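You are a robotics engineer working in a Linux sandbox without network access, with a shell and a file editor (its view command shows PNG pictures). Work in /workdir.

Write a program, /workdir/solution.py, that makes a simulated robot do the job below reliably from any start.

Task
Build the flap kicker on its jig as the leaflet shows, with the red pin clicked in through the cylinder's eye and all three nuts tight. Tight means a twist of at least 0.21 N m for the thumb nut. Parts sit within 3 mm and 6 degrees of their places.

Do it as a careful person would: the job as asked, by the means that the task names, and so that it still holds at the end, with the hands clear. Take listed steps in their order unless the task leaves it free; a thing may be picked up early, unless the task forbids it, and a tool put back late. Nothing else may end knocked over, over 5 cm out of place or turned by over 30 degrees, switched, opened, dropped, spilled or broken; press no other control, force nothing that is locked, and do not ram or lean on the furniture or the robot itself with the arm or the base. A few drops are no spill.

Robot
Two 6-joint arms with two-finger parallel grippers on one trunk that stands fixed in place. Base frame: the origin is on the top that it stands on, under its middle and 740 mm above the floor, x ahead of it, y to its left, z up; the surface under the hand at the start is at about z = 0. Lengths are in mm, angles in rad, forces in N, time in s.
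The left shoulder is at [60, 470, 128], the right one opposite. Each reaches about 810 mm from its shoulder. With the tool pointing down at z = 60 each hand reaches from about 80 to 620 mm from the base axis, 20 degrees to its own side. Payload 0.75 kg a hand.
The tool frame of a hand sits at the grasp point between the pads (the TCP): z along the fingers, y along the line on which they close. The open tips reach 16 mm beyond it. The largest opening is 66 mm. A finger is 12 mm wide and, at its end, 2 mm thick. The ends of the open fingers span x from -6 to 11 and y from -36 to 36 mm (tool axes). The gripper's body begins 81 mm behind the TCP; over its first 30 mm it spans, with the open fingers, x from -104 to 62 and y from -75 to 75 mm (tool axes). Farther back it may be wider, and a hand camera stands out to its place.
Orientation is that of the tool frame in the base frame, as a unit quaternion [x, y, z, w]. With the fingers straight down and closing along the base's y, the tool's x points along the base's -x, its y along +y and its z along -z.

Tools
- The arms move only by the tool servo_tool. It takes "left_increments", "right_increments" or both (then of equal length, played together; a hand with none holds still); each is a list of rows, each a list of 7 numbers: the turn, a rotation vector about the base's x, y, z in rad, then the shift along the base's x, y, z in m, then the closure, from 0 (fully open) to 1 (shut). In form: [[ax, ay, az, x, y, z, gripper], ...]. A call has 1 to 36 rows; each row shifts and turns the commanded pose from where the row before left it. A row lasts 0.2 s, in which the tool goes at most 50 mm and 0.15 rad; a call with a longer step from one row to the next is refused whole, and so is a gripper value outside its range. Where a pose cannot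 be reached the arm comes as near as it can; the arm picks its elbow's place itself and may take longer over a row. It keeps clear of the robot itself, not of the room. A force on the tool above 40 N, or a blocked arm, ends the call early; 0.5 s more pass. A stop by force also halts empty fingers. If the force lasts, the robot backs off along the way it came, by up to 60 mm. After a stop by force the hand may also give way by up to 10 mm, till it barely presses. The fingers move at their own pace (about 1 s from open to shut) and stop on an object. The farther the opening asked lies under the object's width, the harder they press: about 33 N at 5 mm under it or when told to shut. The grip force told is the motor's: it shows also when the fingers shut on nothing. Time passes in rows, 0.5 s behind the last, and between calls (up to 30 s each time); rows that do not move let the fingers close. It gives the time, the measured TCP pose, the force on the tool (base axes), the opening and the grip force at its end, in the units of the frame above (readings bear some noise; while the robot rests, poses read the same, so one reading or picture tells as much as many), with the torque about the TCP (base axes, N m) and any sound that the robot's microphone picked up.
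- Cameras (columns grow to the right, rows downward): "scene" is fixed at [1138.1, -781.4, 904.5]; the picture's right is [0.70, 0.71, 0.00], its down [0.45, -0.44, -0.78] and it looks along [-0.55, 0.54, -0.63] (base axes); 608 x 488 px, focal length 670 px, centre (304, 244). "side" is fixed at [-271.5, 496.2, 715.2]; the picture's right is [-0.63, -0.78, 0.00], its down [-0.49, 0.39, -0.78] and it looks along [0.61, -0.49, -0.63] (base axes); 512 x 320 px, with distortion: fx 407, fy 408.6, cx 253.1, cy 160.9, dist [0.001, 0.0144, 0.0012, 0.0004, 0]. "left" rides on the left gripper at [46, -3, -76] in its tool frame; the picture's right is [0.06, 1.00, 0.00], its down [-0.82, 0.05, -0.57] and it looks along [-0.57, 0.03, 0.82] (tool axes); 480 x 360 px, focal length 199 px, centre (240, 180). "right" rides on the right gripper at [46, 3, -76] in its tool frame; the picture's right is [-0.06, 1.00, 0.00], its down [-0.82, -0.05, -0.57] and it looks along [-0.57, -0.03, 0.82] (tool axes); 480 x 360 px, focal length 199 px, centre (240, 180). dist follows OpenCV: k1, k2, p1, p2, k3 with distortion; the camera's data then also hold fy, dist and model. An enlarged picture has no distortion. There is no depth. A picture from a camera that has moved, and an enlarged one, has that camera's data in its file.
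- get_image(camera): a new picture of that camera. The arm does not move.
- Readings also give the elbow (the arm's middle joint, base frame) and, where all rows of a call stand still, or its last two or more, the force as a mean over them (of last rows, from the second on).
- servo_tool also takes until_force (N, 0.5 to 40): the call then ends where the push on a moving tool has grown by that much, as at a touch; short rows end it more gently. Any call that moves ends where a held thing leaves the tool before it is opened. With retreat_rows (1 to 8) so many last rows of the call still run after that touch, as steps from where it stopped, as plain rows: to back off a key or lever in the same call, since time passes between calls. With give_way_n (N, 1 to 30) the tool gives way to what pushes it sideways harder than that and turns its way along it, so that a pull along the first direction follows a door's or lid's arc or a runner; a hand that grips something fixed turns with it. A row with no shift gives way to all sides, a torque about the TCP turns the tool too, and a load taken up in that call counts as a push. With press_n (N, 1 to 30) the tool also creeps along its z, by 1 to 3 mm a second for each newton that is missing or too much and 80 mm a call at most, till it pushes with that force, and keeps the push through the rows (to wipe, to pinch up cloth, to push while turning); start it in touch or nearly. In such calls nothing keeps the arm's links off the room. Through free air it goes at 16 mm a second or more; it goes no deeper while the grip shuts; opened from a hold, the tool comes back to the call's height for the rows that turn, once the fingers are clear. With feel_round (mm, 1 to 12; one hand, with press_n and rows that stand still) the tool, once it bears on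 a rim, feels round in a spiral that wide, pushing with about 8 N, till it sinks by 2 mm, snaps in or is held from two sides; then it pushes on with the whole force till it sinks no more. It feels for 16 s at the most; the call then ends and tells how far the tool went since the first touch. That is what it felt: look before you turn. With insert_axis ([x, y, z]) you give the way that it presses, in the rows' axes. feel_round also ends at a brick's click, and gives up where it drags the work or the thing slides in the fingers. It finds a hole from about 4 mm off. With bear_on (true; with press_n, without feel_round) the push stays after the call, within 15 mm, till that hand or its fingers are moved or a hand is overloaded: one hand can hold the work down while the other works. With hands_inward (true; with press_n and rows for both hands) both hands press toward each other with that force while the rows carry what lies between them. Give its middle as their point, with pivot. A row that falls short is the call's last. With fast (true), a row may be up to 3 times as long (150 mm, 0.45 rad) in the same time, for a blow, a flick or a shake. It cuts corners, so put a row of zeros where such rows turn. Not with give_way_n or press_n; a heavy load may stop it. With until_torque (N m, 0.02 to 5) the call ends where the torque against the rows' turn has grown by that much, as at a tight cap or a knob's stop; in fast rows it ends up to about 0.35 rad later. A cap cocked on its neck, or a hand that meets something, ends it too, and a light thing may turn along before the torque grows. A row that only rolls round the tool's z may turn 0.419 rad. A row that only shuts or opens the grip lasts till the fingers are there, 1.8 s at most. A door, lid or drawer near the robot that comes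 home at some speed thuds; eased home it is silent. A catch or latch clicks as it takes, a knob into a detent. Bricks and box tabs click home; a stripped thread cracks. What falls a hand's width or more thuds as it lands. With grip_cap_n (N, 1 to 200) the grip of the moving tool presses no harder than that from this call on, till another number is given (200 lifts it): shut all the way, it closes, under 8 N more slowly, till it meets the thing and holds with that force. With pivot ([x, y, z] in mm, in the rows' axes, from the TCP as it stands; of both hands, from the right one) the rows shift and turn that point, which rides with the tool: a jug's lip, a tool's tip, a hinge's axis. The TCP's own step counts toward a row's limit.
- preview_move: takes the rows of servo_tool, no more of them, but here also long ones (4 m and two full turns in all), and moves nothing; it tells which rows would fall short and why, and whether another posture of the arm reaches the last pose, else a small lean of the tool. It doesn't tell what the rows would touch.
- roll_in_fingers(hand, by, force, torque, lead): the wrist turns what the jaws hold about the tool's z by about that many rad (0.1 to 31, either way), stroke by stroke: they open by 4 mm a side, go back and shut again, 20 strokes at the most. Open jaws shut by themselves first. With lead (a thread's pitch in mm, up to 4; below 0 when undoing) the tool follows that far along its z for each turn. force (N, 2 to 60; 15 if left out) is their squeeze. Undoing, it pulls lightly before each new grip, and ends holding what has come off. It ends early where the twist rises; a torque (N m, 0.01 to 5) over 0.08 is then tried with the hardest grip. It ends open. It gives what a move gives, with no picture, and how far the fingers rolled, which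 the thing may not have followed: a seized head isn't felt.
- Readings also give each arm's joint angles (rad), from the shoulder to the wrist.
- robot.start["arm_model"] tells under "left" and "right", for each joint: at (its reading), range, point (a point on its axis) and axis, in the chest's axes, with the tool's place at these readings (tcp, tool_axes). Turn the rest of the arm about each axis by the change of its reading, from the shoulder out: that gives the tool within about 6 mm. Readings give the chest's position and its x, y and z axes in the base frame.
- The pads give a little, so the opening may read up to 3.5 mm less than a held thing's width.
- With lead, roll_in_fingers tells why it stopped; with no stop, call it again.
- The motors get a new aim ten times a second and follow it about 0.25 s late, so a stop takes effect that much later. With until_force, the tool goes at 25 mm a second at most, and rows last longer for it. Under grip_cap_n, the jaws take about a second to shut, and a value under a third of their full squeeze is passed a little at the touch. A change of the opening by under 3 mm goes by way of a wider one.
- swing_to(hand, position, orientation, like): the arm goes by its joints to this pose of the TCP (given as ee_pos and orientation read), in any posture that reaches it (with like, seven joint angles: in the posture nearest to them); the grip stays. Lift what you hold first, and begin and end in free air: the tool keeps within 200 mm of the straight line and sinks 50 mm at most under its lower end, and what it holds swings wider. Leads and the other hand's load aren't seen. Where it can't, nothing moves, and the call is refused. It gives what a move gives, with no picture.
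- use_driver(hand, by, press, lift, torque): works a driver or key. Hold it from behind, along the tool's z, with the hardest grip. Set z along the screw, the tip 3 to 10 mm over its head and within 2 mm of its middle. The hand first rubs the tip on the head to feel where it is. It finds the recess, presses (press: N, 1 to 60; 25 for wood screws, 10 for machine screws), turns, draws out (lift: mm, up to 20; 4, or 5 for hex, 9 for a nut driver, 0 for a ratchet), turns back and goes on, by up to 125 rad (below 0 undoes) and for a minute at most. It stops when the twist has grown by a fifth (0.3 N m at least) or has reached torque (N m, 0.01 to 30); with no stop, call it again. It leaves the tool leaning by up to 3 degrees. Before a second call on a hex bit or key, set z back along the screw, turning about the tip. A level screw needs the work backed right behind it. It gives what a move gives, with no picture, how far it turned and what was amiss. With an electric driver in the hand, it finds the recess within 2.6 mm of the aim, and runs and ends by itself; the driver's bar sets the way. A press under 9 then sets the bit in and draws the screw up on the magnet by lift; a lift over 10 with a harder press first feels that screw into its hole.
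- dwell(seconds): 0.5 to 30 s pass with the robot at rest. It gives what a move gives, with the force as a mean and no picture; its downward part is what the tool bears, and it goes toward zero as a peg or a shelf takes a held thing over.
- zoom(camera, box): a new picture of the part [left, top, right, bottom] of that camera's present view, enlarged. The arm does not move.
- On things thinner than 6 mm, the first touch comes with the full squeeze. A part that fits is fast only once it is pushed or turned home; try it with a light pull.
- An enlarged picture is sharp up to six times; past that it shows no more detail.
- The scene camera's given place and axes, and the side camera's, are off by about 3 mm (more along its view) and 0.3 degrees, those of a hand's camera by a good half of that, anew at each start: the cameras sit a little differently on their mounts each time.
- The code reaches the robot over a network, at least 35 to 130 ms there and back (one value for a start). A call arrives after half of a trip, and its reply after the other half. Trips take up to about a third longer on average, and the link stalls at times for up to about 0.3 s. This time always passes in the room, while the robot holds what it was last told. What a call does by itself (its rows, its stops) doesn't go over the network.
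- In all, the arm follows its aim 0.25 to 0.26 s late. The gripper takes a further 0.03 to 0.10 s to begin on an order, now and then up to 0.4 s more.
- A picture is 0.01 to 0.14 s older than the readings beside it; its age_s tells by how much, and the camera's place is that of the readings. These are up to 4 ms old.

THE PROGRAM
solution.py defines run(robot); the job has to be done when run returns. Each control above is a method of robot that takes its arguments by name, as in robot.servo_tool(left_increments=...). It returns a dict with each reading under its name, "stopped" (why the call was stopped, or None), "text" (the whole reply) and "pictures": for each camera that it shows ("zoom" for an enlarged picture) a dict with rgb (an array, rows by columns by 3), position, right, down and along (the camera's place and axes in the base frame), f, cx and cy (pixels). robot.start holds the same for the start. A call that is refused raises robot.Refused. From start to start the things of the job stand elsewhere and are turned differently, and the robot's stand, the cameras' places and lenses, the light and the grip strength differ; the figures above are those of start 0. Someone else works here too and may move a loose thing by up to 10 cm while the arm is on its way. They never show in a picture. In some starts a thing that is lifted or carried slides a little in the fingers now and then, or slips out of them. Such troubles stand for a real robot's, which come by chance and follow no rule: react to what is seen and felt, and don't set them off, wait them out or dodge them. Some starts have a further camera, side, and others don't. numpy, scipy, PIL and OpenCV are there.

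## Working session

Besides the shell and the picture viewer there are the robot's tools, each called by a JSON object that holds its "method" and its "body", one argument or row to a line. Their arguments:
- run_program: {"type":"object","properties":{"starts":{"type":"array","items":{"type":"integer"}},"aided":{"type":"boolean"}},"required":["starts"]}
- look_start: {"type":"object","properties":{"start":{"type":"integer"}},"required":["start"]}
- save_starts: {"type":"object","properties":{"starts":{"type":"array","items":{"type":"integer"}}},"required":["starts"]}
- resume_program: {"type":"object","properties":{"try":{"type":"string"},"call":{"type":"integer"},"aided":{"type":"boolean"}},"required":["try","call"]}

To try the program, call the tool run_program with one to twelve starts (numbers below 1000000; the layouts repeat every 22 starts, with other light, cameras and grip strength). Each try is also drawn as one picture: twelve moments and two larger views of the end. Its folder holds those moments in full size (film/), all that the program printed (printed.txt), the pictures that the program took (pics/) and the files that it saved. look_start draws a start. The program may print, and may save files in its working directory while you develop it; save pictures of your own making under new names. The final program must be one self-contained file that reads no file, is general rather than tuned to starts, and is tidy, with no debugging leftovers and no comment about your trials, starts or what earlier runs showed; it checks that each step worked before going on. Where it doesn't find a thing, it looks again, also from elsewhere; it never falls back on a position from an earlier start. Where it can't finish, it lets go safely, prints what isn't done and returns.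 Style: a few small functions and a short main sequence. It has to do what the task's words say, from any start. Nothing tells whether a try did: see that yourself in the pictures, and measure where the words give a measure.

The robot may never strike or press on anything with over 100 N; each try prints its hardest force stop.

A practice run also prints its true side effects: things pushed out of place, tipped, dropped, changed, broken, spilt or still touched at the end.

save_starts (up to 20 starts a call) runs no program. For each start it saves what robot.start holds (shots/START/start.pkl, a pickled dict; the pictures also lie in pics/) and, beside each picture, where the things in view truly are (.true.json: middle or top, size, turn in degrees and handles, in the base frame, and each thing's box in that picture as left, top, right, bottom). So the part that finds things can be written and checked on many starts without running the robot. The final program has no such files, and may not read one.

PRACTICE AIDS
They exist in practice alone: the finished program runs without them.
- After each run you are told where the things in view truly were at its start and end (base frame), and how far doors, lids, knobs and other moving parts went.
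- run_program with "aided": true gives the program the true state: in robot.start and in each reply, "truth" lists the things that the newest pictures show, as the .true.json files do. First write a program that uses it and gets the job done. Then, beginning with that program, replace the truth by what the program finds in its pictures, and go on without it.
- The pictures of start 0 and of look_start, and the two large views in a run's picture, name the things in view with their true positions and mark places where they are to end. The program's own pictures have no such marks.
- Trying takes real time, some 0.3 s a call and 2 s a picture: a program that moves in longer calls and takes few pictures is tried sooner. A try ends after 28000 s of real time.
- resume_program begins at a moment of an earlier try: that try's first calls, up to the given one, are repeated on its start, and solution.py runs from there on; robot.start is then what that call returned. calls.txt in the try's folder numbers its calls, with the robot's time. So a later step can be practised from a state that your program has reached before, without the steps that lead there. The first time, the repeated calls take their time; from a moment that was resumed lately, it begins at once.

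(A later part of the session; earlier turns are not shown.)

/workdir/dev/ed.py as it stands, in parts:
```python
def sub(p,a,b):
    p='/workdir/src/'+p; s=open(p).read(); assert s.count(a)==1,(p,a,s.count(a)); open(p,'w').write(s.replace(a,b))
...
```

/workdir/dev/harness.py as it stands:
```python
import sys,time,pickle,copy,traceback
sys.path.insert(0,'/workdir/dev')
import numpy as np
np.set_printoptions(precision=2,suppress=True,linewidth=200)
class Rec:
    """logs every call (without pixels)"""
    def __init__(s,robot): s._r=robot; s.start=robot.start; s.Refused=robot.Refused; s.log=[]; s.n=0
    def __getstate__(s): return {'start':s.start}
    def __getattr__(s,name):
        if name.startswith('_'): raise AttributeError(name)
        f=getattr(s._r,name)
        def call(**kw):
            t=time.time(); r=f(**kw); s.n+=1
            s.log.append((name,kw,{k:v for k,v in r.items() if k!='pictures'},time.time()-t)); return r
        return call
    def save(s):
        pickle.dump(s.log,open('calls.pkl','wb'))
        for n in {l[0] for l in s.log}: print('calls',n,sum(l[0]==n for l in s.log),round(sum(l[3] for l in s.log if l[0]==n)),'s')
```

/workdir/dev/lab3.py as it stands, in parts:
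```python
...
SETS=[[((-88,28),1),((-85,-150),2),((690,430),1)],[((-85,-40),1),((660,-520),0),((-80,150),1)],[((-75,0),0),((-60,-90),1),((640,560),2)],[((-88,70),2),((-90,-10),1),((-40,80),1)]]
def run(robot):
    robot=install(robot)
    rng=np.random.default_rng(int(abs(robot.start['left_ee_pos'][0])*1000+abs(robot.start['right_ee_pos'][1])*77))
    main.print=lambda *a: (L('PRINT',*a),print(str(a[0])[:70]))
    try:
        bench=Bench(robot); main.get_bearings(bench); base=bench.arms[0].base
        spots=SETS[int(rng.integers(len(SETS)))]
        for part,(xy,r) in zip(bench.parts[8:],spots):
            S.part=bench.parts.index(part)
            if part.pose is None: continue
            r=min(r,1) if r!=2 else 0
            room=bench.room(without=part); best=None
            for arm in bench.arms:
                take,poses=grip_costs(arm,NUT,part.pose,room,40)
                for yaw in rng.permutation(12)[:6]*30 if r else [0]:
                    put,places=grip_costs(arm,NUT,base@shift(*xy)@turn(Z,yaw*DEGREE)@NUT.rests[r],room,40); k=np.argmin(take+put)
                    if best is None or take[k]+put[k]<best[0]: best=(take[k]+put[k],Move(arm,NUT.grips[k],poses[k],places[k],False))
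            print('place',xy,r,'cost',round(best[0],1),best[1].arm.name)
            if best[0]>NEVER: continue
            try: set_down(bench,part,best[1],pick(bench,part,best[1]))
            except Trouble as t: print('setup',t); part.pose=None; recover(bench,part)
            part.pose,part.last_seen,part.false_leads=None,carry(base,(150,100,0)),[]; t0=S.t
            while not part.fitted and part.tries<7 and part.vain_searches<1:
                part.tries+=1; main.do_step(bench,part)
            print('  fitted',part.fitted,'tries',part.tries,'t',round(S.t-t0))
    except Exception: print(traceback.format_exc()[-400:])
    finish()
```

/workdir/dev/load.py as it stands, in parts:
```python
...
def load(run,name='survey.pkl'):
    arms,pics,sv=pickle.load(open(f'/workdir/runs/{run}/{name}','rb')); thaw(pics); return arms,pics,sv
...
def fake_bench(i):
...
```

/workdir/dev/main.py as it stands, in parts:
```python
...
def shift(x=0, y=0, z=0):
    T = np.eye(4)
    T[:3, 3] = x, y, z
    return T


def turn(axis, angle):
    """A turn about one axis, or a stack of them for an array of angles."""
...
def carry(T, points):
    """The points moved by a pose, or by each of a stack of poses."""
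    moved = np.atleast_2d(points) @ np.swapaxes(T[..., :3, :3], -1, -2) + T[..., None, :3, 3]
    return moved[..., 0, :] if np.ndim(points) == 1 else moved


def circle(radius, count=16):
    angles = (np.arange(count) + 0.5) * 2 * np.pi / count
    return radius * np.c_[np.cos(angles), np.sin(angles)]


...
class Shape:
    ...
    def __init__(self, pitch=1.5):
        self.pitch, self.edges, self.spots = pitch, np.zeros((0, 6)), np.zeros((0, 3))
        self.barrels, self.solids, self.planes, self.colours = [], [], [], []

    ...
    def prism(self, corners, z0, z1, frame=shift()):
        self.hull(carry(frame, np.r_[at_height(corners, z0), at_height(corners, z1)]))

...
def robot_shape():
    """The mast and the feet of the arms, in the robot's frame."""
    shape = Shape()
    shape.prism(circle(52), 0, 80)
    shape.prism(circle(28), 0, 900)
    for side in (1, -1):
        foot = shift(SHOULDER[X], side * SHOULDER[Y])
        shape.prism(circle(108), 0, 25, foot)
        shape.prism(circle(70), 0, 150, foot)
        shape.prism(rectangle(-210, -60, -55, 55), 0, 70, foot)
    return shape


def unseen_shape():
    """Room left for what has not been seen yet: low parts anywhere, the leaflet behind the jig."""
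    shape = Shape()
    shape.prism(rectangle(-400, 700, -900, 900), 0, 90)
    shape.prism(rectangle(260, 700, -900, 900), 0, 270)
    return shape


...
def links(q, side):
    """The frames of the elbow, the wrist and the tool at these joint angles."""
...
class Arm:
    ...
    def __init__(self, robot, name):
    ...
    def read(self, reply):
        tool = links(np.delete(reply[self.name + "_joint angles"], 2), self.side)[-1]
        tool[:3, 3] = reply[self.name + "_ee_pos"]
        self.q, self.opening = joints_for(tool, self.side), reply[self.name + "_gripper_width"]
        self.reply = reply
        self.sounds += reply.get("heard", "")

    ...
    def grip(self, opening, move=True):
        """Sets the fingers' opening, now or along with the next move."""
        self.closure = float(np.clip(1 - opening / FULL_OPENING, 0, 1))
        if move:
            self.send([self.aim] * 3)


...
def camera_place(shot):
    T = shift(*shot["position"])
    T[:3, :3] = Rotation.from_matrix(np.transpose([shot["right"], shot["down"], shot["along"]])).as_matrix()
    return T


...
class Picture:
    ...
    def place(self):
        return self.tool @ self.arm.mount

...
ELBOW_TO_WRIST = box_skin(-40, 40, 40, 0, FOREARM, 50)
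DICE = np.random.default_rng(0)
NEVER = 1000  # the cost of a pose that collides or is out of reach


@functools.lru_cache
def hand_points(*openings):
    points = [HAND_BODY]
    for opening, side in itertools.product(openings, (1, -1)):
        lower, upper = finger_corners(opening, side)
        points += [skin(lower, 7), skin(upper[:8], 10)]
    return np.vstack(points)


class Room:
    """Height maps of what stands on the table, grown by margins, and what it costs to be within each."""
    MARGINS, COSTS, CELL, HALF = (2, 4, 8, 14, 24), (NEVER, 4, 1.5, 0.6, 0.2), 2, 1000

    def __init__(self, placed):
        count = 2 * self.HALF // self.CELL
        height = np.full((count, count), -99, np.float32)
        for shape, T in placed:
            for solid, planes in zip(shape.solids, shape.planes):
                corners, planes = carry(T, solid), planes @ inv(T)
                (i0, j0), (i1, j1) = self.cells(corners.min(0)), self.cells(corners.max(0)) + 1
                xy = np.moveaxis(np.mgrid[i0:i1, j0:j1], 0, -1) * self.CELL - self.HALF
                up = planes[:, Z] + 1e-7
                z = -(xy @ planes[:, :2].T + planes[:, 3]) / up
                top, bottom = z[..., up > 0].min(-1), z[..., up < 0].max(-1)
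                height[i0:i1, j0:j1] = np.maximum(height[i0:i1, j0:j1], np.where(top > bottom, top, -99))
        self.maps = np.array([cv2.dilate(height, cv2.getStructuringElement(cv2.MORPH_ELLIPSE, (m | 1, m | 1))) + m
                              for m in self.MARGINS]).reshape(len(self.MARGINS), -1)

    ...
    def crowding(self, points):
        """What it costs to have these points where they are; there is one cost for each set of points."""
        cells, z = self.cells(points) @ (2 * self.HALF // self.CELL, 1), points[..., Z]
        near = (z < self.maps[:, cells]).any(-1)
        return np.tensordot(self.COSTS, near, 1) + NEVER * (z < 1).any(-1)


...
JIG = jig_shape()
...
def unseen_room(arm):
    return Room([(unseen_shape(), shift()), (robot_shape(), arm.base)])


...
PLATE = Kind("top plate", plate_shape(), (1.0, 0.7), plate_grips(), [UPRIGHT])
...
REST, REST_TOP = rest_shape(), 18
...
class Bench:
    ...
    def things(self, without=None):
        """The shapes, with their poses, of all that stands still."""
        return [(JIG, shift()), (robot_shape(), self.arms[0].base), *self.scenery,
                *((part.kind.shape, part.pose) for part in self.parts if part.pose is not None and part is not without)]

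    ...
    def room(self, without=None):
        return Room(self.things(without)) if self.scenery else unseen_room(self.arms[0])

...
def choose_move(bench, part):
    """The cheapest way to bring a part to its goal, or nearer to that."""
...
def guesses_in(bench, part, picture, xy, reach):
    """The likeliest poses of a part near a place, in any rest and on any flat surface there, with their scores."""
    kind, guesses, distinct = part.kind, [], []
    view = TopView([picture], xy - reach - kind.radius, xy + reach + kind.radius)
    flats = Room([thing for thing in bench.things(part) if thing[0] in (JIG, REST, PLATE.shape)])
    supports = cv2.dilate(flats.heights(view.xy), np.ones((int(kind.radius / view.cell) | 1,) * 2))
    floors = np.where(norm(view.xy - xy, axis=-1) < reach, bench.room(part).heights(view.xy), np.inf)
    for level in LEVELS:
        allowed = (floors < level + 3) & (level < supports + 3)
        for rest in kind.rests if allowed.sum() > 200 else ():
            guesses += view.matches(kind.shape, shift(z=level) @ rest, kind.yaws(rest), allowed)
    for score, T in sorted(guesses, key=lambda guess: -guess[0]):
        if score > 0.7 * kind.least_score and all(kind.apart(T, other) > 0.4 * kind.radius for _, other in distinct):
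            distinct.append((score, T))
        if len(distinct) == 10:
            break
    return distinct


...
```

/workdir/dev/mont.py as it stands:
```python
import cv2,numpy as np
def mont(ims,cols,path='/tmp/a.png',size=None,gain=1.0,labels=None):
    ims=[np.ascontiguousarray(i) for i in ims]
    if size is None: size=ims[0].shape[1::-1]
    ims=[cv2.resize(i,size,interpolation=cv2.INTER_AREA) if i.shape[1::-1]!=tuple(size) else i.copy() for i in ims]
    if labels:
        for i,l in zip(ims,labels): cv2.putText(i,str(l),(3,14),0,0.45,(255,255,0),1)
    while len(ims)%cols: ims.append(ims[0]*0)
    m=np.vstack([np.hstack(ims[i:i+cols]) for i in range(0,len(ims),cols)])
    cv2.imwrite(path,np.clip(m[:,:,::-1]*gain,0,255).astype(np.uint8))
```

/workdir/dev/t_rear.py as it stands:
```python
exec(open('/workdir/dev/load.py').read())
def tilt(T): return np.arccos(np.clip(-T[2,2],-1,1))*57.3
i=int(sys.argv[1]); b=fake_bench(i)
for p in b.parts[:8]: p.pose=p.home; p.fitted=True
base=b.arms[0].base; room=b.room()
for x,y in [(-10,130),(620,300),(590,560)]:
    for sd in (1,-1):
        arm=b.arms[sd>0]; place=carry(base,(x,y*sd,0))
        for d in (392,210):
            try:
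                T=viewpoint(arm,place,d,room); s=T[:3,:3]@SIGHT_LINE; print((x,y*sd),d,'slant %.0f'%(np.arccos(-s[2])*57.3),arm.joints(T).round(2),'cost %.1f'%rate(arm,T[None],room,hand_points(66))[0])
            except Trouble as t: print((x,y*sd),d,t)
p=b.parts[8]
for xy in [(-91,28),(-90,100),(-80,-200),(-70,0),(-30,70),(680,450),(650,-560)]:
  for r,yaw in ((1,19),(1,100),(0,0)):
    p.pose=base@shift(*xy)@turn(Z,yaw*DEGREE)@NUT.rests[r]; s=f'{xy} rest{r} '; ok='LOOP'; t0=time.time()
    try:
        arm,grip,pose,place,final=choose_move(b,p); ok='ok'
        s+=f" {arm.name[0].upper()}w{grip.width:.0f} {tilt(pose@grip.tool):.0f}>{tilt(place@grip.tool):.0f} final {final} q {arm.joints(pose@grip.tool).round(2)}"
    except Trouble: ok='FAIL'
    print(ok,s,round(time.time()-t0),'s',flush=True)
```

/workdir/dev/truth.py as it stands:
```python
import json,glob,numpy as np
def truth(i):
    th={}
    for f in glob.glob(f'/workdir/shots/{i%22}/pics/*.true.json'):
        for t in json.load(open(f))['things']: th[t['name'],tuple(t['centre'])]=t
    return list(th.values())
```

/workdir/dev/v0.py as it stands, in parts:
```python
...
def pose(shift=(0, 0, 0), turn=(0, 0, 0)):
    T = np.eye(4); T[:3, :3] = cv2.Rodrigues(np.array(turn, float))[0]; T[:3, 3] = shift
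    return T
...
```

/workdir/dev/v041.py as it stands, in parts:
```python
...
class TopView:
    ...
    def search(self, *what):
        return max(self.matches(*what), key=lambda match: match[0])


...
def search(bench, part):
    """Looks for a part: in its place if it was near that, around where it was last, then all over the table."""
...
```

View /tmp/a.png

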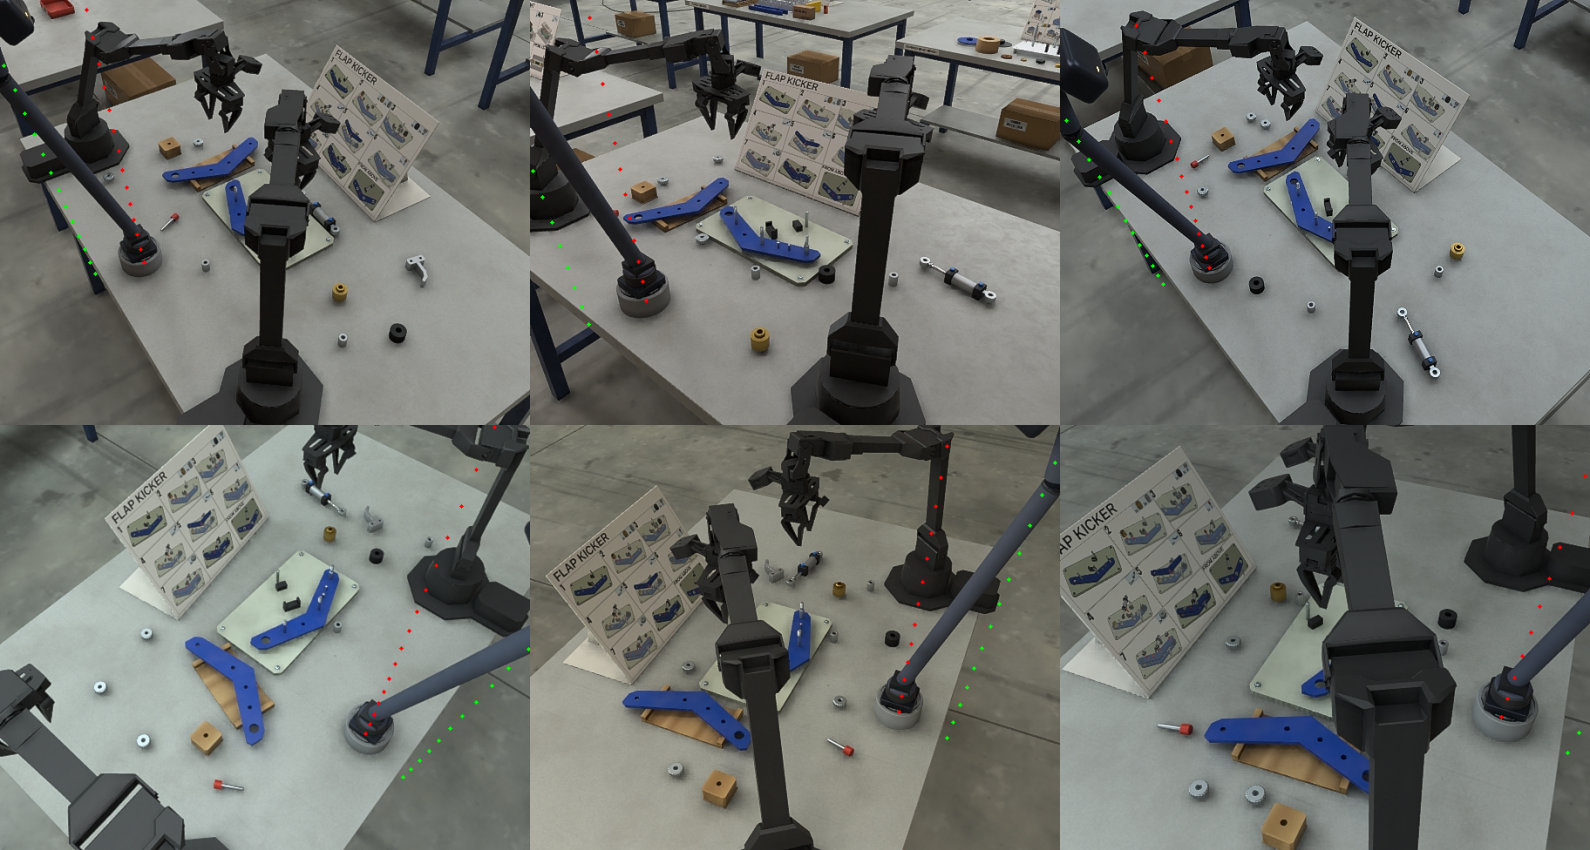

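```bash
cd /workdir; cat > dev/t_mast3.py <<'E'
exec(open('/workdir/dev/load.py').read())
import json
stops,ok=pickle.load(open('/tmp/mast.pkl','rb'))
obs={'042_start87':[(135,235),(10,80)],'041_start73':[(102,250),(10,115)],'041_start80':[(145,237),(15,135)],'041_start152':[(380,285),(520,220)],'041_start81':[(380,250),(515,60)],'042_start88':[(460,247),(525,185)]}
rays=[]
for f,ps in obs.items():
    j=json.load(open(f'runs/{f}/pics/000_scene.json')); C=camera_place(j); h,w=cv2.imread(f'runs/{f}/pics/000_scene.png').shape[:2]
    for u,v in ps: rays.append((C[:3,3],C[:3,:3]@np.r_[(np.array([u*w/530,v*h/425])-(j['cx'],j['cy']))/j['f'],1]))
def res(x):
    a=np.array([x[0],x[1],0]); u=np.array([x[2],x[3],1]); return [(o-a)@np.cross(u,d)/norm(np.cross(u,d)) for o,d in rays]
r=least_squares(res,[0,0,-.3,0]); print(r.x.round(3),np.round(r.fun))
a=np.array([r.x[0],0,0]); u=np.array([r.x[2],0,1]); u/=norm(u)
seen=[]
for s in stops:
    if all(abs(s[0]-v[0]).max()>0.06 or s[1]!=v[1] for v in seen): seen.append(s)
H=hand_points(66); nh=len(H)
def gaps(items):
    out=[]
    for q,sd,_,w in items:
        e,_,T=links(q,sd); P=np.vstack([carry(T,H),carry(e,ELBOW_TO_WRIST)]); d=norm(np.cross(P-a,u),axis=-1); k=d.argmin()
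        out.append((d[k],*(H[k] if k<nh else (0,0,-999)),P[k,2]))
    return np.array(out)
g=gaps(seen); print(g.round()[np.argsort(g[:,0])].astype(int).tolist())
g2=gaps([o for o in ok if o[2].startswith('040')]); print(np.sort(g2[:,0])[[0,1,3,10,30,100]].round())
g3=gaps([o for o in ok if o[2].startswith('043')]); print(np.sort(g3[:,0])[[0,1,3,10,30,100]].round())
E
OMP_NUM_THREADS=1 python dev/t_mast3.py
```

```text
[38.95 16.44 -0.34 -0.01] [ 11.   0.  -1.  -1. -11.   2.   3.  -3.  -5.   4.   2.  -2.]
[[1, 42, 52, -120, 375], [3, 28, -55, -105, 249], [4, -28, 82, -68, 443], [6, 42, 52, -157, 418], [8, -42, 17, -230, 368], [9, -42, 17, -230, 396], [9, -28, 82, -80, 427], [9, -42, -52, -120, 408], [10, -42, 17, -230, 422], [11, -28, 82, -68, 385], [11, -28, -82, -105, 430], [14, -28, -69, -48, 412], [14, 0, 0, -999, 273], [14, -118, -7, -140, 462], [15, 68, -28, -66, 363], [15, -118, -7, -88, 449], [15, -42, -52, -120, 394], [15, 68, -28, -66, 353], [15, -105, 33, -140, 280], [16, 68, -28, -66, 356], [17, 28, -82, -105, 297], [18, -118, -19, -88, 259], [18, 28, -82, -105, 306], [19, 26, 69, -48, 283], [19, 0, 0, -999, 316], [21, -67, 33, -140, 236], [21, 28, -82, -105, 264], [23, 28, 82, -105, 287], [24, 21, -38, -35, 323], [26, 23, -39, -41, 321]]
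[18. 18. 35. 43. 56. 74.]
[ 1.  4.  4.  9. 11. 43.]
```

```bash
cd /workdir; grep -n "Room(" src/*.py dev/spy.py dev/load.py; python - <<'E'
exec(open('/workdir/dev/ed.py').read())
sub('20_shapes.py','''    """The mast and the feet of the arms, in the robot's frame."""''','''    """The feet of the mast and of the arms, in the robot's frame."""''')
sub('20_shapes.py',"    shape.prism(circle(28), 0, 900)\n","    shape.prism(circle(36), 0, 135)\n")
sub('50_plan.py',"NEVER = 1000  # the cost of a pose that collides or is out of reach\n","NEVER = 1000  # the cost of a pose that collides or is out of reach\nMAST, MAST_RADIUS = shift(z=113) @ turn(Y, -0.33), 34  # in the robot's frame; the mast leans back along this z\n")
sub('50_plan.py','''    """Height maps of what stands on the table, grown by margins, and what it costs to be within each."""''','''    """Height maps of what stands on the table, grown by margins, and what it costs to be within each.

    The mast hangs over the table, so it is kept apart from the maps; base is the robot's pose.
    """''')
sub('50_plan.py',"    def __init__(self, placed):\n        count = 2 * self.HALF // self.CELL\n","    def __init__(self, placed, base):\n        self.to_mast, count = inv(base @ MAST), 2 * self.HALF // self.CELL\n")
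sub('50_plan.py',"        near = (z < self.maps[:, cells]).any(-1)\n","""        a, b, along = np.moveaxis(carry(self.to_mast, points), -1, 0)
        gap = np.sqrt((a * a + b * b + np.minimum(along, 0) ** 2).min(-1)) - MAST_RADIUS
        near = (z < self.maps[:, cells]).any(-1) | np.greater.outer(self.MARGINS, gap)
""")
sub('60_calib.py',"Room([(unseen_shape(), shift()), (robot_shape(), arm.base)])","Room([(unseen_shape(), shift()), (robot_shape(), arm.base)], arm.base)")
sub('70_world.py',"        return Room(self.things(without)) if self.scenery else unseen_room(self.arms[0])","        return Room(self.things(without), self.arms[0].base) if self.scenery else unseen_room(self.arms[0])")
sub('78_look.py',"if thing[0] in (JIG, REST, PLATE.shape)])","if thing[0] in (JIG, REST, PLATE.shape)], bench.arms[0].base)")
E
dev/build.sh; awk 'length>120' dev/main.py; OMP_NUM_THREADS=1 python dev/t_rear.py 0 | cut -c1-130
cat > dev/t_cmp.py <<'E'
exec(open('/workdir/dev/load.py').read())
import importlib, v041
def tilt(T): return np.arccos(np.clip(-T[2,2],-1,1))*57.3
for i in range(int(sys.argv[1]),20,2):
    b=fake_bench(i); s=f'L{i}'
    for p in b.parts:
        c=carry(inv(b.arms[0].base)@p.pose,p.kind.middle)
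        if norm(c[:2])<215:
            t0=time.time()
            try: m=choose_move(b,p); s+=f' | {p.kind.name[:5]} {c[:2].round()} {m.arm.name[0]} {tilt(m.pose@m.grip.tool):.0f}>{tilt(m.place@m.grip.tool):.0f} {m.final} {time.time()-t0:.1f}s'
            except Trouble: s+=f' | {p.kind.name} FAIL'
        p.pose,p.fitted=p.home,True
    print(s,flush=True)
E
(OMP_NUM_THREADS=1 python dev/t_cmp.py 0 > /tmp/c0.txt & OMP_NUM_THREADS=1 python dev/t_cmp.py 1 > /tmp/c1.txt; wait); cat /tmp/c0.txt /tmp/c1.txt | sed 's/  */ /g'
```

```text
src/60_calib.py:46:    return Room([(unseen_shape(), shift()), (robot_shape(), arm.base)])
src/70_world.py:32:        return Room(self.things(without)) if self.scenery else unseen_room(self.arms[0])
src/78_look.py:117:    flats = Room([thing for thing in bench.things(part) if thing[0] in (JIG, REST, PLATE.shape)])
(-10, 130) 392 slant 10 [ 1.48 -0.14  1.5   0.25  1.8   0.77] cost 0.2
(-10, 130) 210 slant 10 [ 1.54 -0.    1.95  0.26  1.21  0.67] cost 0.1
(-10, -130) 392 slant 10 [ 1.48 -0.14  1.5   0.25  1.8   0.77] cost 0.2
(-10, -130) 210 slant 10 [ 1.54 -0.    1.95  0.26  1.21  0.67] cost 0.1
(620, 300) 392 slant 24 [ 0.43  0.25  1.08 -0.22  1.54 -0.91] cost 0.2
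(620, 300) 210 slant 10 [0.19 0.64 0.98 0.19 1.36 1.49] cost 0.4
(620, -300) 392 slant 24 [ 0.43  0.25  1.08 -0.22  1.54 -0.91] cost 0.2
(620, -300) 210 slant 10 [0.19 0.64 0.98 0.19 1.36 1.49] cost 0.4
(590, 560) 392 slant 20 [-0.44  0.2   1.15  0.35  1.62  0.94] cost 0.2
(590, 560) 210 slant 10 [-0.32  0.58  1.09  0.24  1.43  0.98] cost 0.2
(590, -560) 392 slant 20 [-0.44  0.2   1.15  0.35  1.62  0.94] cost 0.2
(590, -560) 210 slant 10 [-0.32  0.58  1.09  0.24  1.43  0.98] cost 0.2
ok (-91, 28) rest1  Lw29 20>20 final False q [ 2.02  0.69  1.25 -0.25  1.45 -0.73] 5 s
ok (-91, 28) rest1  Lw29 40>50 final True q [ 2.09  0.32  2.08 -1.21  0.45 -1.4 ] 2 s
ok (-91, 28) rest0  Lw29 15>15 final True q [ 2.02  0.55  1.5  -0.28  1.16 -1.26] 0 s
ok (-90, 100) rest1  Lw29 29>65 final True q [ 1.85  0.14  2.24  0.63  0.37 -1.56] 2 s
ok (-90, 100) rest1  Lw29 30>60 final True q [ 2.13  0.17  2.21 -0.78  0.49  1.38] 2 s
ok (-90, 100) rest0  Lw29 0>0 final True q [ 1.96  0.33  1.85  0.    0.96 -1.18] 0 s
ok (-80, -200) rest1  Rw29 40>50 final True q [ 1.62  0.21  2.23  0.78  1.08 -2.37] 2 s
ok (-80, -200) rest1  Rw29 42>50 final True q [2.05 0.56 1.67 0.   1.65 0.4 ] 2 s
ok (-80, -200) rest0  Rw29 5>5 final True q [ 2.05  0.03  2.29  0.01  0.73 -0.05] 0 s
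ok (-70, 0) rest1  Rw29 25>25 final False q [ 2.03  0.62  1.42 -0.47  1.21 -1.25] 4 s
FAIL (-70, 0) rest1  8 s
ok (-70, 0) rest0  Lw29 30>30 final True q [ 2.04  0.76  1.2  -0.47  1.45 -0.98] 0 s
ok (-30, 70) rest1  Lw29 30>5 final False q [ 2.01  0.22  2.12 -0.78  0.62 -0.16] 4 s
ok (-30, 70) rest1  Lw29 45>45 final True q [ 1.99  0.18  2.37 -1.78  0.42  2.24] 1 s
ok (-30, 70) rest0  Lw29 25>25 final True q [ 2.    0.29  2.   -0.6   0.79 -1.51] 0 s
ok (680, 450) rest1  Lw29 15>15 final False q [ 0.06  0.92  0.79 -0.11  1.19  0.42] 3 s
ok (680, 450) rest1  Lw29 42>50 final True q [-0.19  0.95  0.91  0.78  1.17  1.18] 1 s
ok (680, 450) rest0  Lw29 15>15 final True q [ 0.04  0.91  0.83 -0.01  1.14  0.04] 0 s
ok (650, -560) rest1  Rw29 10>10 final False q [-0.18  0.89  0.84  0.09  1.26 -0.53] 3 s
ok (650, -560) rest1  Rw29 40>50 final True q [ 0.07  0.95  0.88 -0.72  1.31  1.66] 1 s
ok (650, -560) rest0  Rw29 10>10 final True q [-0.14  0.88  0.88 -0.02  1.21  0.12] 0 s
L0 | sleev [ 135. -118.] r 0>0 True 0.6s | flap [139. -7.] r 0>0 True 0.1s
L2 | nut [85. 70.] l 10>10 True 0.3s
L4 | bush [140. -4.] l 5>5 True 0.5s
L6 | bush [210. 37.] l 0>0 True 0.5s | sleev [155. -48.] l 0>0 True 0.5s | flap [122. 34.] r 0>0 True 0.1s
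L8 | cylin [ 183. -100.] r 0>0 True 0.2s
L10 | sleev [101. 18.] l 10>10 True 0.5s | nut [184. 42.] l 0>0 True 0.3s
L12 | sleev [153. -80.] r 0>0 True 0.5s | pin [145. 137.] r 33>50 True 0.3s
L14 | rolle [ 50. -119.] r 5>5 True 0.5s
L16 | sleev [ 141. -116.] r 0>0 True 0.5s
L18 | sleev [ 127. -133.] r 0>0 True 0.5s
L1 | bush [ 102. -145.] r 0>0 True 0.6s | nut [123. -14.] r 0>0 True 0.3s
L3 | bush [181. -73.] l 5>5 True 0.5s | sleev [146. 21.] l 0>0 True 0.5s | flap [153. 102.] l 0>0 True 0.1s
L5 | sleev [163. -28.] r 5>5 True 0.6s | pin [ 67. 131.] l 33>50 True 0.3s
L7
L9 | bush [135. -92.] l 5>5 True 0.5s
L11 | rolle [ 127. -118.] r 0>0 True 0.5s | cylin [188. -67.] l 8>8 True 0.1s | pin [ 86. 184.] r 33>50 True 0.3s
L13 | rolle [ 92. -84.] r 5>5 True 0.5s | pin [193. 69.] r 23>60 True 0.3s
L15 | pin [ 65. 145.] l 43>40 True 0.3s | nut [121. 32.] r 5>5 True 0.4s
L17 | sleev [210. -31.] l 5>5 True 0.6s | nut [139. 25.] r 0>0 True 0.3s
L19 | pin [136. 113.] l 23>60 True 0.3s | nut [ 83. 182.] l 0>0 True 0.3s
```

```bash
cd /workdir; python - <<'E'
s=open('dev/lab3.py').read()
a=s.index('SETS='); b=s.index('\n',a)
s=s[:a]+"SETS=[[((-88,28),1),((-80,-150),1)],[((-85,-40),1),((-80,150),0)],[((-88,70),0),((-60,-90),1)],[((-88,-10),0),((-70,70),1)]]"+s[b:]
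s=s.replace("spots=SETS[int(rng.integers(len(SETS)))]","spots=SETS[int(os.getcwd().split('start')[-1].split('/')[0])%4 if 'start' in os.getcwd() else int(rng.integers(4))]")
s=s.replace("carry(base,(150,100,0))","carry(base,(60,40*np.sign(xy[1]),0))").replace("part.tries<7 and","part.tries<6 and robot.n<650 and")
open('dev/lab3.py','w').write(s)
E
cp dev/lab3.py solution.py
```

```text
(no output)
```

{"method": "run_program", "body": {
  "starts": [87,89,90,96],
  "aided": true
}}

```text
start 87: the program ran to its end; ended at 536 s after 450 calls; force stops 0; side effects: none; picture: runs/044_start87/film.png
truly, at the start (base frame, mm): spacer sleeve middle [118.0, -109.0, 13.0], turned 73.0 degrees; spacer sleeve middle [259.0, -453.0, 13.0], turned 65.0 degrees; pivot bush middle [331.0, -353.0, 20.0], turned -12.0 degrees; flap finger middle [535.0, -409.0, 13.0], turned -13.0 degrees; nose roller middle [370.0, -505.0, 12.0], turned -94.0 degrees; air cylinder middle [452.0, -113.0, 18.0], turned -93.0 degrees; cheek plate middle [327.0, 190.0, 22.0], turned 2.0 degrees; lock pin middle [113.0, 74.0, 7.0], turned 108.0 degrees; thumb nut middle [462.0, 91.0, 9.0], turned 14.0 degrees; thumb nut middle [53.0, 322.0, 9.0], turned 92.0 degrees; thumb nut middle [335.0, 319.0, 9.0], turned -165.0 degrees; plywood rest middle [326.0, 193.0, 9.0], turned -88.0 degrees; pin block middle [250.0, 335.0, 17.0], turned -90.0 degrees; leaflet middle [666.0, -13.0, 133.0], turned -93.0 degrees
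truly, at the end (base frame, mm): spacer sleeve middle [118.0, -109.0, 13.0], turned 73.0 degrees; spacer sleeve middle [259.0, -453.0, 13.0], turned 65.0 degrees; pivot bush middle [331.0, -353.0, 20.0], turned -12.0 degrees; flap finger middle [535.0, -409.0, 13.0], turned -13.0 degrees; nose roller middle [370.0, -505.0, 12.0], turned -94.0 degrees; air cylinder middle [452.0, -113.0, 18.0], turned -93.0 degrees; cheek plate middle [327.0, 190.0, 22.0], turned 2.0 degrees; lock pin middle [113.0, 74.0, 7.0], turned 108.0 degrees; thumb nut middle [287.0, 26.0, 80.0], turned -30.0 degrees; thumb nut middle [53.0, 322.0, 9.0], turned 92.0 degrees; thumb nut middle [265.0, -78.0, 80.0], turned -97.0 degrees; pin block middle [250.0, 335.0, 17.0], turned -90.0 degrees; plywood rest middle [326.0, 193.0, 9.0], turned -88.0 degrees; leaflet middle [666.0, -13.0, 133.0], turned -93.0 degrees
place (-88, -10) 0 cost 2.7 left
setup the left arm was stopped: out of reach
  fitted True tries 2 t 125
place (-70, 70) 1 cost 8.3 left
the left arm was stopped: out of reach; looking again
the left arm was stopped: out of reach; looking again
  fitted True tries 5 t 212
calls 448 t 535.5

start 89: the program ran to its end; ended at 396 s after 319 calls; force stops 0; side effects: none; picture: runs/044_start89/film.png
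truly, at the start (base frame, mm): spacer sleeve middle [237.0, -519.0, 13.0], turned -155.0 degrees; spacer sleeve middle [277.0, -392.0, 13.0], turned -18.0 degrees; pivot bush middle [101.0, -145.0, 20.0], turned -73.0 degrees; flap finger middle [416.0, -138.0, 13.0], turned -3.0 degrees; nose roller middle [162.0, -242.0, 12.0], turned -23.0 degrees; air cylinder middle [379.0, -374.0, 18.0], turned 67.0 degrees; cheek plate middle [307.0, 147.0, 22.0], turned -13.0 degrees; lock pin middle [419.0, 314.0, 7.0], turned 158.0 degrees; thumb nut middle [527.0, 226.0, 9.0], turned -133.0 degrees; thumb nut middle [123.0, -14.0, 9.0], turned 49.0 degrees; thumb nut middle [9.0, 292.0, 9.0], turned 20.0 degrees; plywood rest middle [307.0, 150.0, 9.0], turned -103.0 degrees; leaflet middle [604.0, -31.0, 133.0], turned -88.0 degrees; pin block middle [200.0, 285.0, 17.0], turned -90.0 degrees
truly, at the end (base frame, mm): spacer sleeve middle [237.0, -519.0, 13.0], turned -155.0 degrees; spacer sleeve middle [277.0, -392.0, 13.0], turned -18.0 degrees; pivot bush middle [101.0, -145.0, 20.0], turned -73.0 degrees; flap finger middle [416.0, -138.0, 13.0], turned -3.0 degrees; nose roller middle [162.0, -242.0, 12.0], turned -23.0 degrees; air cylinder middle [379.0, -374.0, 18.0], turned 67.0 degrees; cheek plate middle [307.0, 147.0, 22.0], turned -13.0 degrees; lock pin middle [419.0, 314.0, 7.0], turned 158.0 degrees; thumb nut middle [215.0, -128.0, 80.0], turned -120.0 degrees; thumb nut middle [237.0, -24.0, 80.0], turned 94.0 degrees; thumb nut middle [9.0, 292.0, 9.0], turned 20.0 degrees; plywood rest middle [307.0, 150.0, 9.0], turned -103.0 degrees; leaflet middle [604.0, -31.0, 133.0], turned -88.0 degrees; pin block middle [200.0, 285.0, 17.0], turned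 -90.0 degrees
place (-85, -40) 1 cost 12.8 left
setup the left arm was stopped: out of reach
  fitted True tries 2 t 38
place (-80, 150) 0 cost 2.3 left
setup the left arm was stopped: out of reach
  fitted True tries 2 t 174
calls 319 t 396.1

start 90: the program ran to its end; ended at 600 s after 524 calls; force stops 0; side effects: none; picture: runs/044_start90/film.png
truly, at the start (base frame, mm): spacer sleeve middle [382.0, -291.0, 13.0], turned 121.0 degrees; spacer sleeve middle [196.0, -478.0, 13.0], turned -4.0 degrees; pivot bush middle [450.0, -157.0, 20.0], turned 83.0 degrees; flap finger middle [194.0, -257.0, 13.0], turned -8.0 degrees; nose roller middle [210.0, -104.0, 12.0], turned 32.0 degrees; air cylinder middle [367.0, -416.0, 18.0], turned -111.0 degrees; cheek plate middle [276.0, 221.0, 22.0], turned 2.0 degrees; lock pin middle [310.0, 414.0, 7.0], turned 3.0 degrees; thumb nut middle [85.0, 70.0, 9.0], turned 142.0 degrees; thumb nut middle [497.0, 384.0, 9.0], turned -30.0 degrees; thumb nut middle [524.0, 295.0, 9.0], turned -15.0 degrees; plywood rest middle [276.0, 224.0, 9.0], turned -88.0 degrees; pin block middle [250.0, 335.0, 17.0], turned -90.0 degrees; leaflet middle [629.0, 7.0, 133.0], turned -87.0 degrees
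truly, at the end (base frame, mm): spacer sleeve middle [382.0, -291.0, 13.0], turned 121.0 degrees; spacer sleeve middle [196.0, -478.0, 13.0], turned -4.0 degrees; pivot bush middle [450.0, -157.0, 20.0], turned 83.0 degrees; flap finger middle [194.0, -257.0, 13.0], turned -8.0 degrees; nose roller middle [210.0, -104.0, 12.0], turned 32.0 degrees; air cylinder middle [367.0, -416.0, 18.0], turned -111.0 degrees; cheek plate middle [276.0, 221.0, 22.0], turned 2.0 degrees; lock pin middle [310.0, 414.0, 7.0], turned 3.0 degrees; thumb nut middle [-77.0, 77.0, 15.0], turned 20.0 degrees; thumb nut middle [265.0, -78.0, 80.0], turned -90.0 degrees; thumb nut middle [524.0, 295.0, 9.0], turned -15.0 degrees; plywood rest middle [276.0, 224.0, 9.0], turned -88.0 degrees; leaflet middle [629.0, 7.0, 133.0], turned -87.0 degrees; pin block middle [250.0, 335.0, 17.0], turned -90.0 degrees
place (-88, 70) 0 cost 1.5 left
the left arm was stopped: out of reach; looking again
the left arm was stopped: out of reach; looking again
the right arm was stopped: out of reach; looking again
  fitted False tries 6 t 92
place (-60, -90) 1 cost 8.9 left
setup the right arm was stopped: out of reach
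the left arm was stopped: out of reach; looking again
the left arm was stopped: out of reach; looking again
  fitted True tries 6 t 354
calls 524 t 600.3

start 96: the program ran to its end; ended at 468 s after 441 calls; force stops 0; side effects: none; picture: runs/044_start96/film.png
truly, at the start (base frame, mm): spacer sleeve middle [448.0, -152.0, 13.0], turned -164.0 degrees; spacer sleeve middle [372.0, -276.0, 13.0], turned -113.0 degrees; pivot bush middle [272.0, -431.0, 20.0], turned 23.0 degrees; flap finger middle [458.0, -338.0, 13.0], turned -102.0 degrees; nose roller middle [71.0, -320.0, 12.0], turned -155.0 degrees; air cylinder middle [190.0, -119.0, 18.0], turned 111.0 degrees; cheek plate middle [239.0, 170.0, 22.0], turned 18.0 degrees; lock pin middle [496.0, 90.0, 7.0], turned -146.0 degrees; thumb nut middle [466.0, 271.0, 9.0], turned -170.0 degrees; thumb nut middle [149.0, 343.0, 9.0], turned -109.0 degrees; thumb nut middle [619.0, 254.0, 9.0], turned -95.0 degrees; plywood rest middle [238.0, 173.0, 9.0], turned -72.0 degrees; pin block middle [250.0, 335.0, 17.0], turned -90.0 degrees; leaflet middle [670.0, -95.0, 133.0], turned -88.0 degrees
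truly, at the end (base frame, mm): spacer sleeve middle [448.0, -152.0, 13.0], turned -164.0 degrees; spacer sleeve middle [372.0, -276.0, 13.0], turned -113.0 degrees; pivot bush middle [272.0, -431.0, 20.0], turned 23.0 degrees; flap finger middle [458.0, -338.0, 13.0], turned -102.0 degrees; nose roller middle [71.0, -320.0, 12.0], turned -155.0 degrees; air cylinder middle [190.0, -119.0, 18.0], turned 111.0 degrees; cheek plate middle [239.0, 170.0, 22.0], turned 18.0 degrees; lock pin middle [496.0, 90.0, 7.0], turned -146.0 degrees; thumb nut middle [265.0, -78.0, 80.0], turned -59.0 degrees; thumb nut middle [149.0, 343.0, 9.0], turned -109.0 degrees; thumb nut middle [287.0, 26.0, 80.0], turned -139.0 degrees; plywood rest middle [238.0, 173.0, 9.0], turned -72.0 degrees; pin block middle [250.0, 335.0, 17.0], turned -90.0 degrees
place (-88, 28) 1 cost 8.5 left
setup the nut is not where it was
  fitted True tries 2 t 219
place (-80, -150) 1 cost 28.6 left
  fitted True tries 2 t 90
calls 441 t 467.9
```

```bash
cd /workdir; cp dev/v041.py solution.py; cat > dev/t_mast4.py <<'E'
exec(open('/workdir/dev/load.py').read())
import glob,re
H=hand_points(66); nh=len(H); M=inv(MAST)
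def gap(q,sd):
    e,_,T=links(q,sd); P=carry(M,np.vstack([carry(T,H),carry(e,ELBOW_TO_WRIST)])); d=norm(P[:,:2],axis=1)+1000*(P[:,2]<0); k=d.argmin()
    return int(d[k]),(H[k].round().astype(int).tolist() if k<nh else 'fore'),P[k].round().astype(int).tolist()
for f in sorted(glob.glob('runs/044_start*/calls.pkl')):
    C=pickle.load(open(f,'rb')); print(f)
    for k,(name,kw,r,t) in enumerate(C):
        if not isinstance(r,dict) or name not in('servo_tool','swing_to'): continue
        h='left' if 'left_increments' in kw or kw.get('hand')=='left' else 'right'; sd=1 if h=='left' else -1
        m=re.search(r"row (\d+): ([^;]*); short by ([\d.]+) mm",r['text'])
        if m:
            q=np.delete(r[h+'_joint angles'],2); print(' ',k,h[0],f"{m[1]}/{len(kw[h+'_increments'])}",m[2][-12:],m[3],np.round(r[h+'_ee_pos']),q.round(1),gap(q,sd))
E
OMP_NUM_THREADS=1 python dev/t_mast4.py | sed 's/  */ /g'
```

```text
runs/044_start87/calls.pkl
 68 l 28/36 robot's body 27.0 [ 65. -74. 261.] [ 1.6 0.4 1. -0.2 1.3 -1.5] (6, [-118, -33, -101], [5, -4, 217])
 298 l 7/36 robot's body 20.0 [-78. 82. 277.] [ 2.1 0.3 1.1 -0.4 1.9 -0.9] (9, [6, 82, -68], [-2, 9, 257])
 300 l 1/5 robot's body 3.0 [-78. 82. 277.] [ 2.1 0.3 1.1 -0.4 1.9 -0.9] (10, [6, 82, -68], [-2, 10, 257])
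 301 l 1/20 robot's body 16.0 [-78. 82. 277.] [ 2.1 0.3 1.1 -0.4 1.9 -0.9] (10, [6, 82, -68], [-2, 10, 257])
 329 l 5/28 robot's body 21.0 [ 8. 66. 90.] [ 2. 0.4 1.8 -0.8 1.3 2. ] (13, [-25, -64, -41], [-13, 5, 26])
 331 l 1/5 robot's body 5.0 [ 7. 65. 97.] [ 2. 0.3 1.7 -0.7 1.4 2. ] (10, [-25, -64, -41], [-10, 4, 34])
runs/044_start89/calls.pkl
 66 l 7/31 robot's body 31.0 [ 23. 3. 147.] [ 1.4 0.1 2. 1. 0.6 -1.5] (10, [-2, -33, 16], [-4, 10, 27])
 111 l 36/36 robot's body 18.0 [ 22. 94. 216.] [ 1.8 0.3 1.3 -0.2 1.9 -0.1] (5, [-90, -33, -88], [5, -3, 162])
runs/044_start90/calls.pkl
 79 l 5/11 robot's body 22.0 [ -3. 53. 229.] [ 1.8 0.2 1.3 -0.2 1.6 -1.4] (13, [-28, 62, -48], [13, -3, 167])
 81 l 1/8 robot's body 7.0 [ -3. 53. 229.] [ 1.8 0.2 1.3 -0.2 1.6 -1.4] (12, [-28, 62, -48], [12, -4, 167])
 94 l 5/36 robot's body 24.0 [-69. 71. 146.] [ 2. 0.2 1.5 -0.2 1.4 -1.4] (15, [42, 52, -120], [-5, 14, 169])
 95 l 2/5 robot's body 13.0 [-69. 69. 152.] [ 2. 0.2 1.5 -0.2 1.4 -1.4] (13, [42, 52, -120], [-4, 13, 175])
 97 l 1/5 robot's body 9.0 [-69. 69. 154.] [ 2. 0.2 1.5 -0.2 1.4 -1.4] (12, [42, 52, -120], [-3, 12, 177])
 114 l 4/34 robot's body 19.0 [-28. 68. 69.] [ 1.8 0.3 1.8 -0.1 1.1 -1.8] (10, [42, 52, -120], [-4, 9, 86])
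 115 l 1/5 robot's body 9.0 [-28. 68. 70.] [ 1.8 0.3 1.8 -0.1 1.1 -1.8] (10, [42, 52, -120], [-4, 9, 87])
 117 l 1/5 robot's body 13.0 [-28. 67. 72.] [ 1.8 0.3 1.8 -0.1 1.1 -1.8] (9, [42, 52, -120], [-3, 9, 89])
 130 r 27/36 robot's body 23.0 [ -9. -76. 55.] [ 2.1 0.4 1.8 -0.8 1.3 -0.2] (28, [14, -82, -68], [-13, -26, 42])
 134 r 1/34 robot's body 7.0 [ -7. -76. 105.] [ 2.1 0.3 1.8 -0.8 1.4 -0.3] (18, [-6, -82, -68], [-11, -15, 83])
 136 r 1/5 robot's body 10.0 [ -7. -75. 109.] [ 2.1 0.3 1.8 -0.8 1.4 -0.3] (18, [-6, -82, -68], [-10, -15, 87])
 138 r 1/20 robot's body 8.0 [ -8. -77. 111.] [ 2.1 0.3 1.8 -0.8 1.4 -0.3] (19, [-6, -82, -68], [-9, -17, 89])
 140 r 1/32 robot's body 11.0 [ -8. -77. 112.] [ 2.1 0.3 1.8 -0.8 1.4 -0.3] (19, [-6, -82, -68], [-9, -17, 89])
 142 r 1/21 robot's body 10.0 [ -9. -77. 112.] [ 2.1 0.3 1.8 -0.8 1.4 -0.3] (19, [-6, -82, -68], [-9, -17, 90])
 160 l 4/13 robot's body 20.0 [-42. 76. 338.] [ 2. 0.3 0.8 -0.3 2.1 -1.4] (7, [-28, 82, -68], [6, -4, 298])
 162 l 1/16 robot's body 11.0 [-42. 76. 338.] [ 2. 0.3 0.8 -0.3 2.1 -1.4] (7, [-28, 82, -68], [7, -3, 298])
 175 l 6/36 robot's body 19.0 [-82. 66. 172.] [ 2.1 0.5 1.1 -0.3 1.9 -0.9] (20, [42, 52, -120], [-20, 7, 201])
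 176 l 1/5 robot's body 6.0 [-82. 66. 173.] [ 2.1 0.5 1.1 -0.3 1.9 -0.9] (20, [42, 52, -120], [-20, 7, 201])
 178 l 1/5 robot's body 9.0 [-83. 65. 174.] [ 2.1 0.5 1.1 -0.3 1.9 -0.9] (19, [42, 52, -120], [-18, 7, 203])
 180 l 1/32 robot's body 3.0 [-86. 64. 176.] [ 2.1 0.5 1.1 -0.3 1.9 -0.9] (21, [42, 52, -120], [-20, 7, 205])
 182 l 1/36 robot's body 16.0 [-86. 65. 177.] [ 2.1 0.5 1.1 -0.3 1.9 -0.9] (22, [42, 52, -120], [-21, 8, 206])
 184 l 1/25 robot's body 15.0 [-86. 65. 177.] [ 2.1 0.5 1.1 -0.3 1.9 -0.9] (22, [42, 52, -120], [-21, 8, 207])
 201 l 3/36 robot's body 7.0 [-73. 66. 103.] [ 2. 0.4 1.4 -0.2 1.5 2.3] (18, [-42, -52, -230], [-19, -2, 237])
 202 l 1/5 robot's body 11.0 [-73. 66. 104.] [ 2. 0.4 1.4 -0.2 1.5 2.3] (18, [-42, -52, -230], [-19, -2, 238])
 204 l 1/5 robot's body 13.0 [-74. 66. 105.] [ 2. 0.4 1.4 -0.2 1.5 2.3] (18, [-42, -52, -230], [-18, -2, 239])
runs/044_start96/calls.pkl
 405 r 12/22 robot's body 14.0 [ 2. -334. 39.] [1.9 0.1 2.4 0. 1.4 0.7] (155, [-42, 17, -230], [-20, -154, 80])
```

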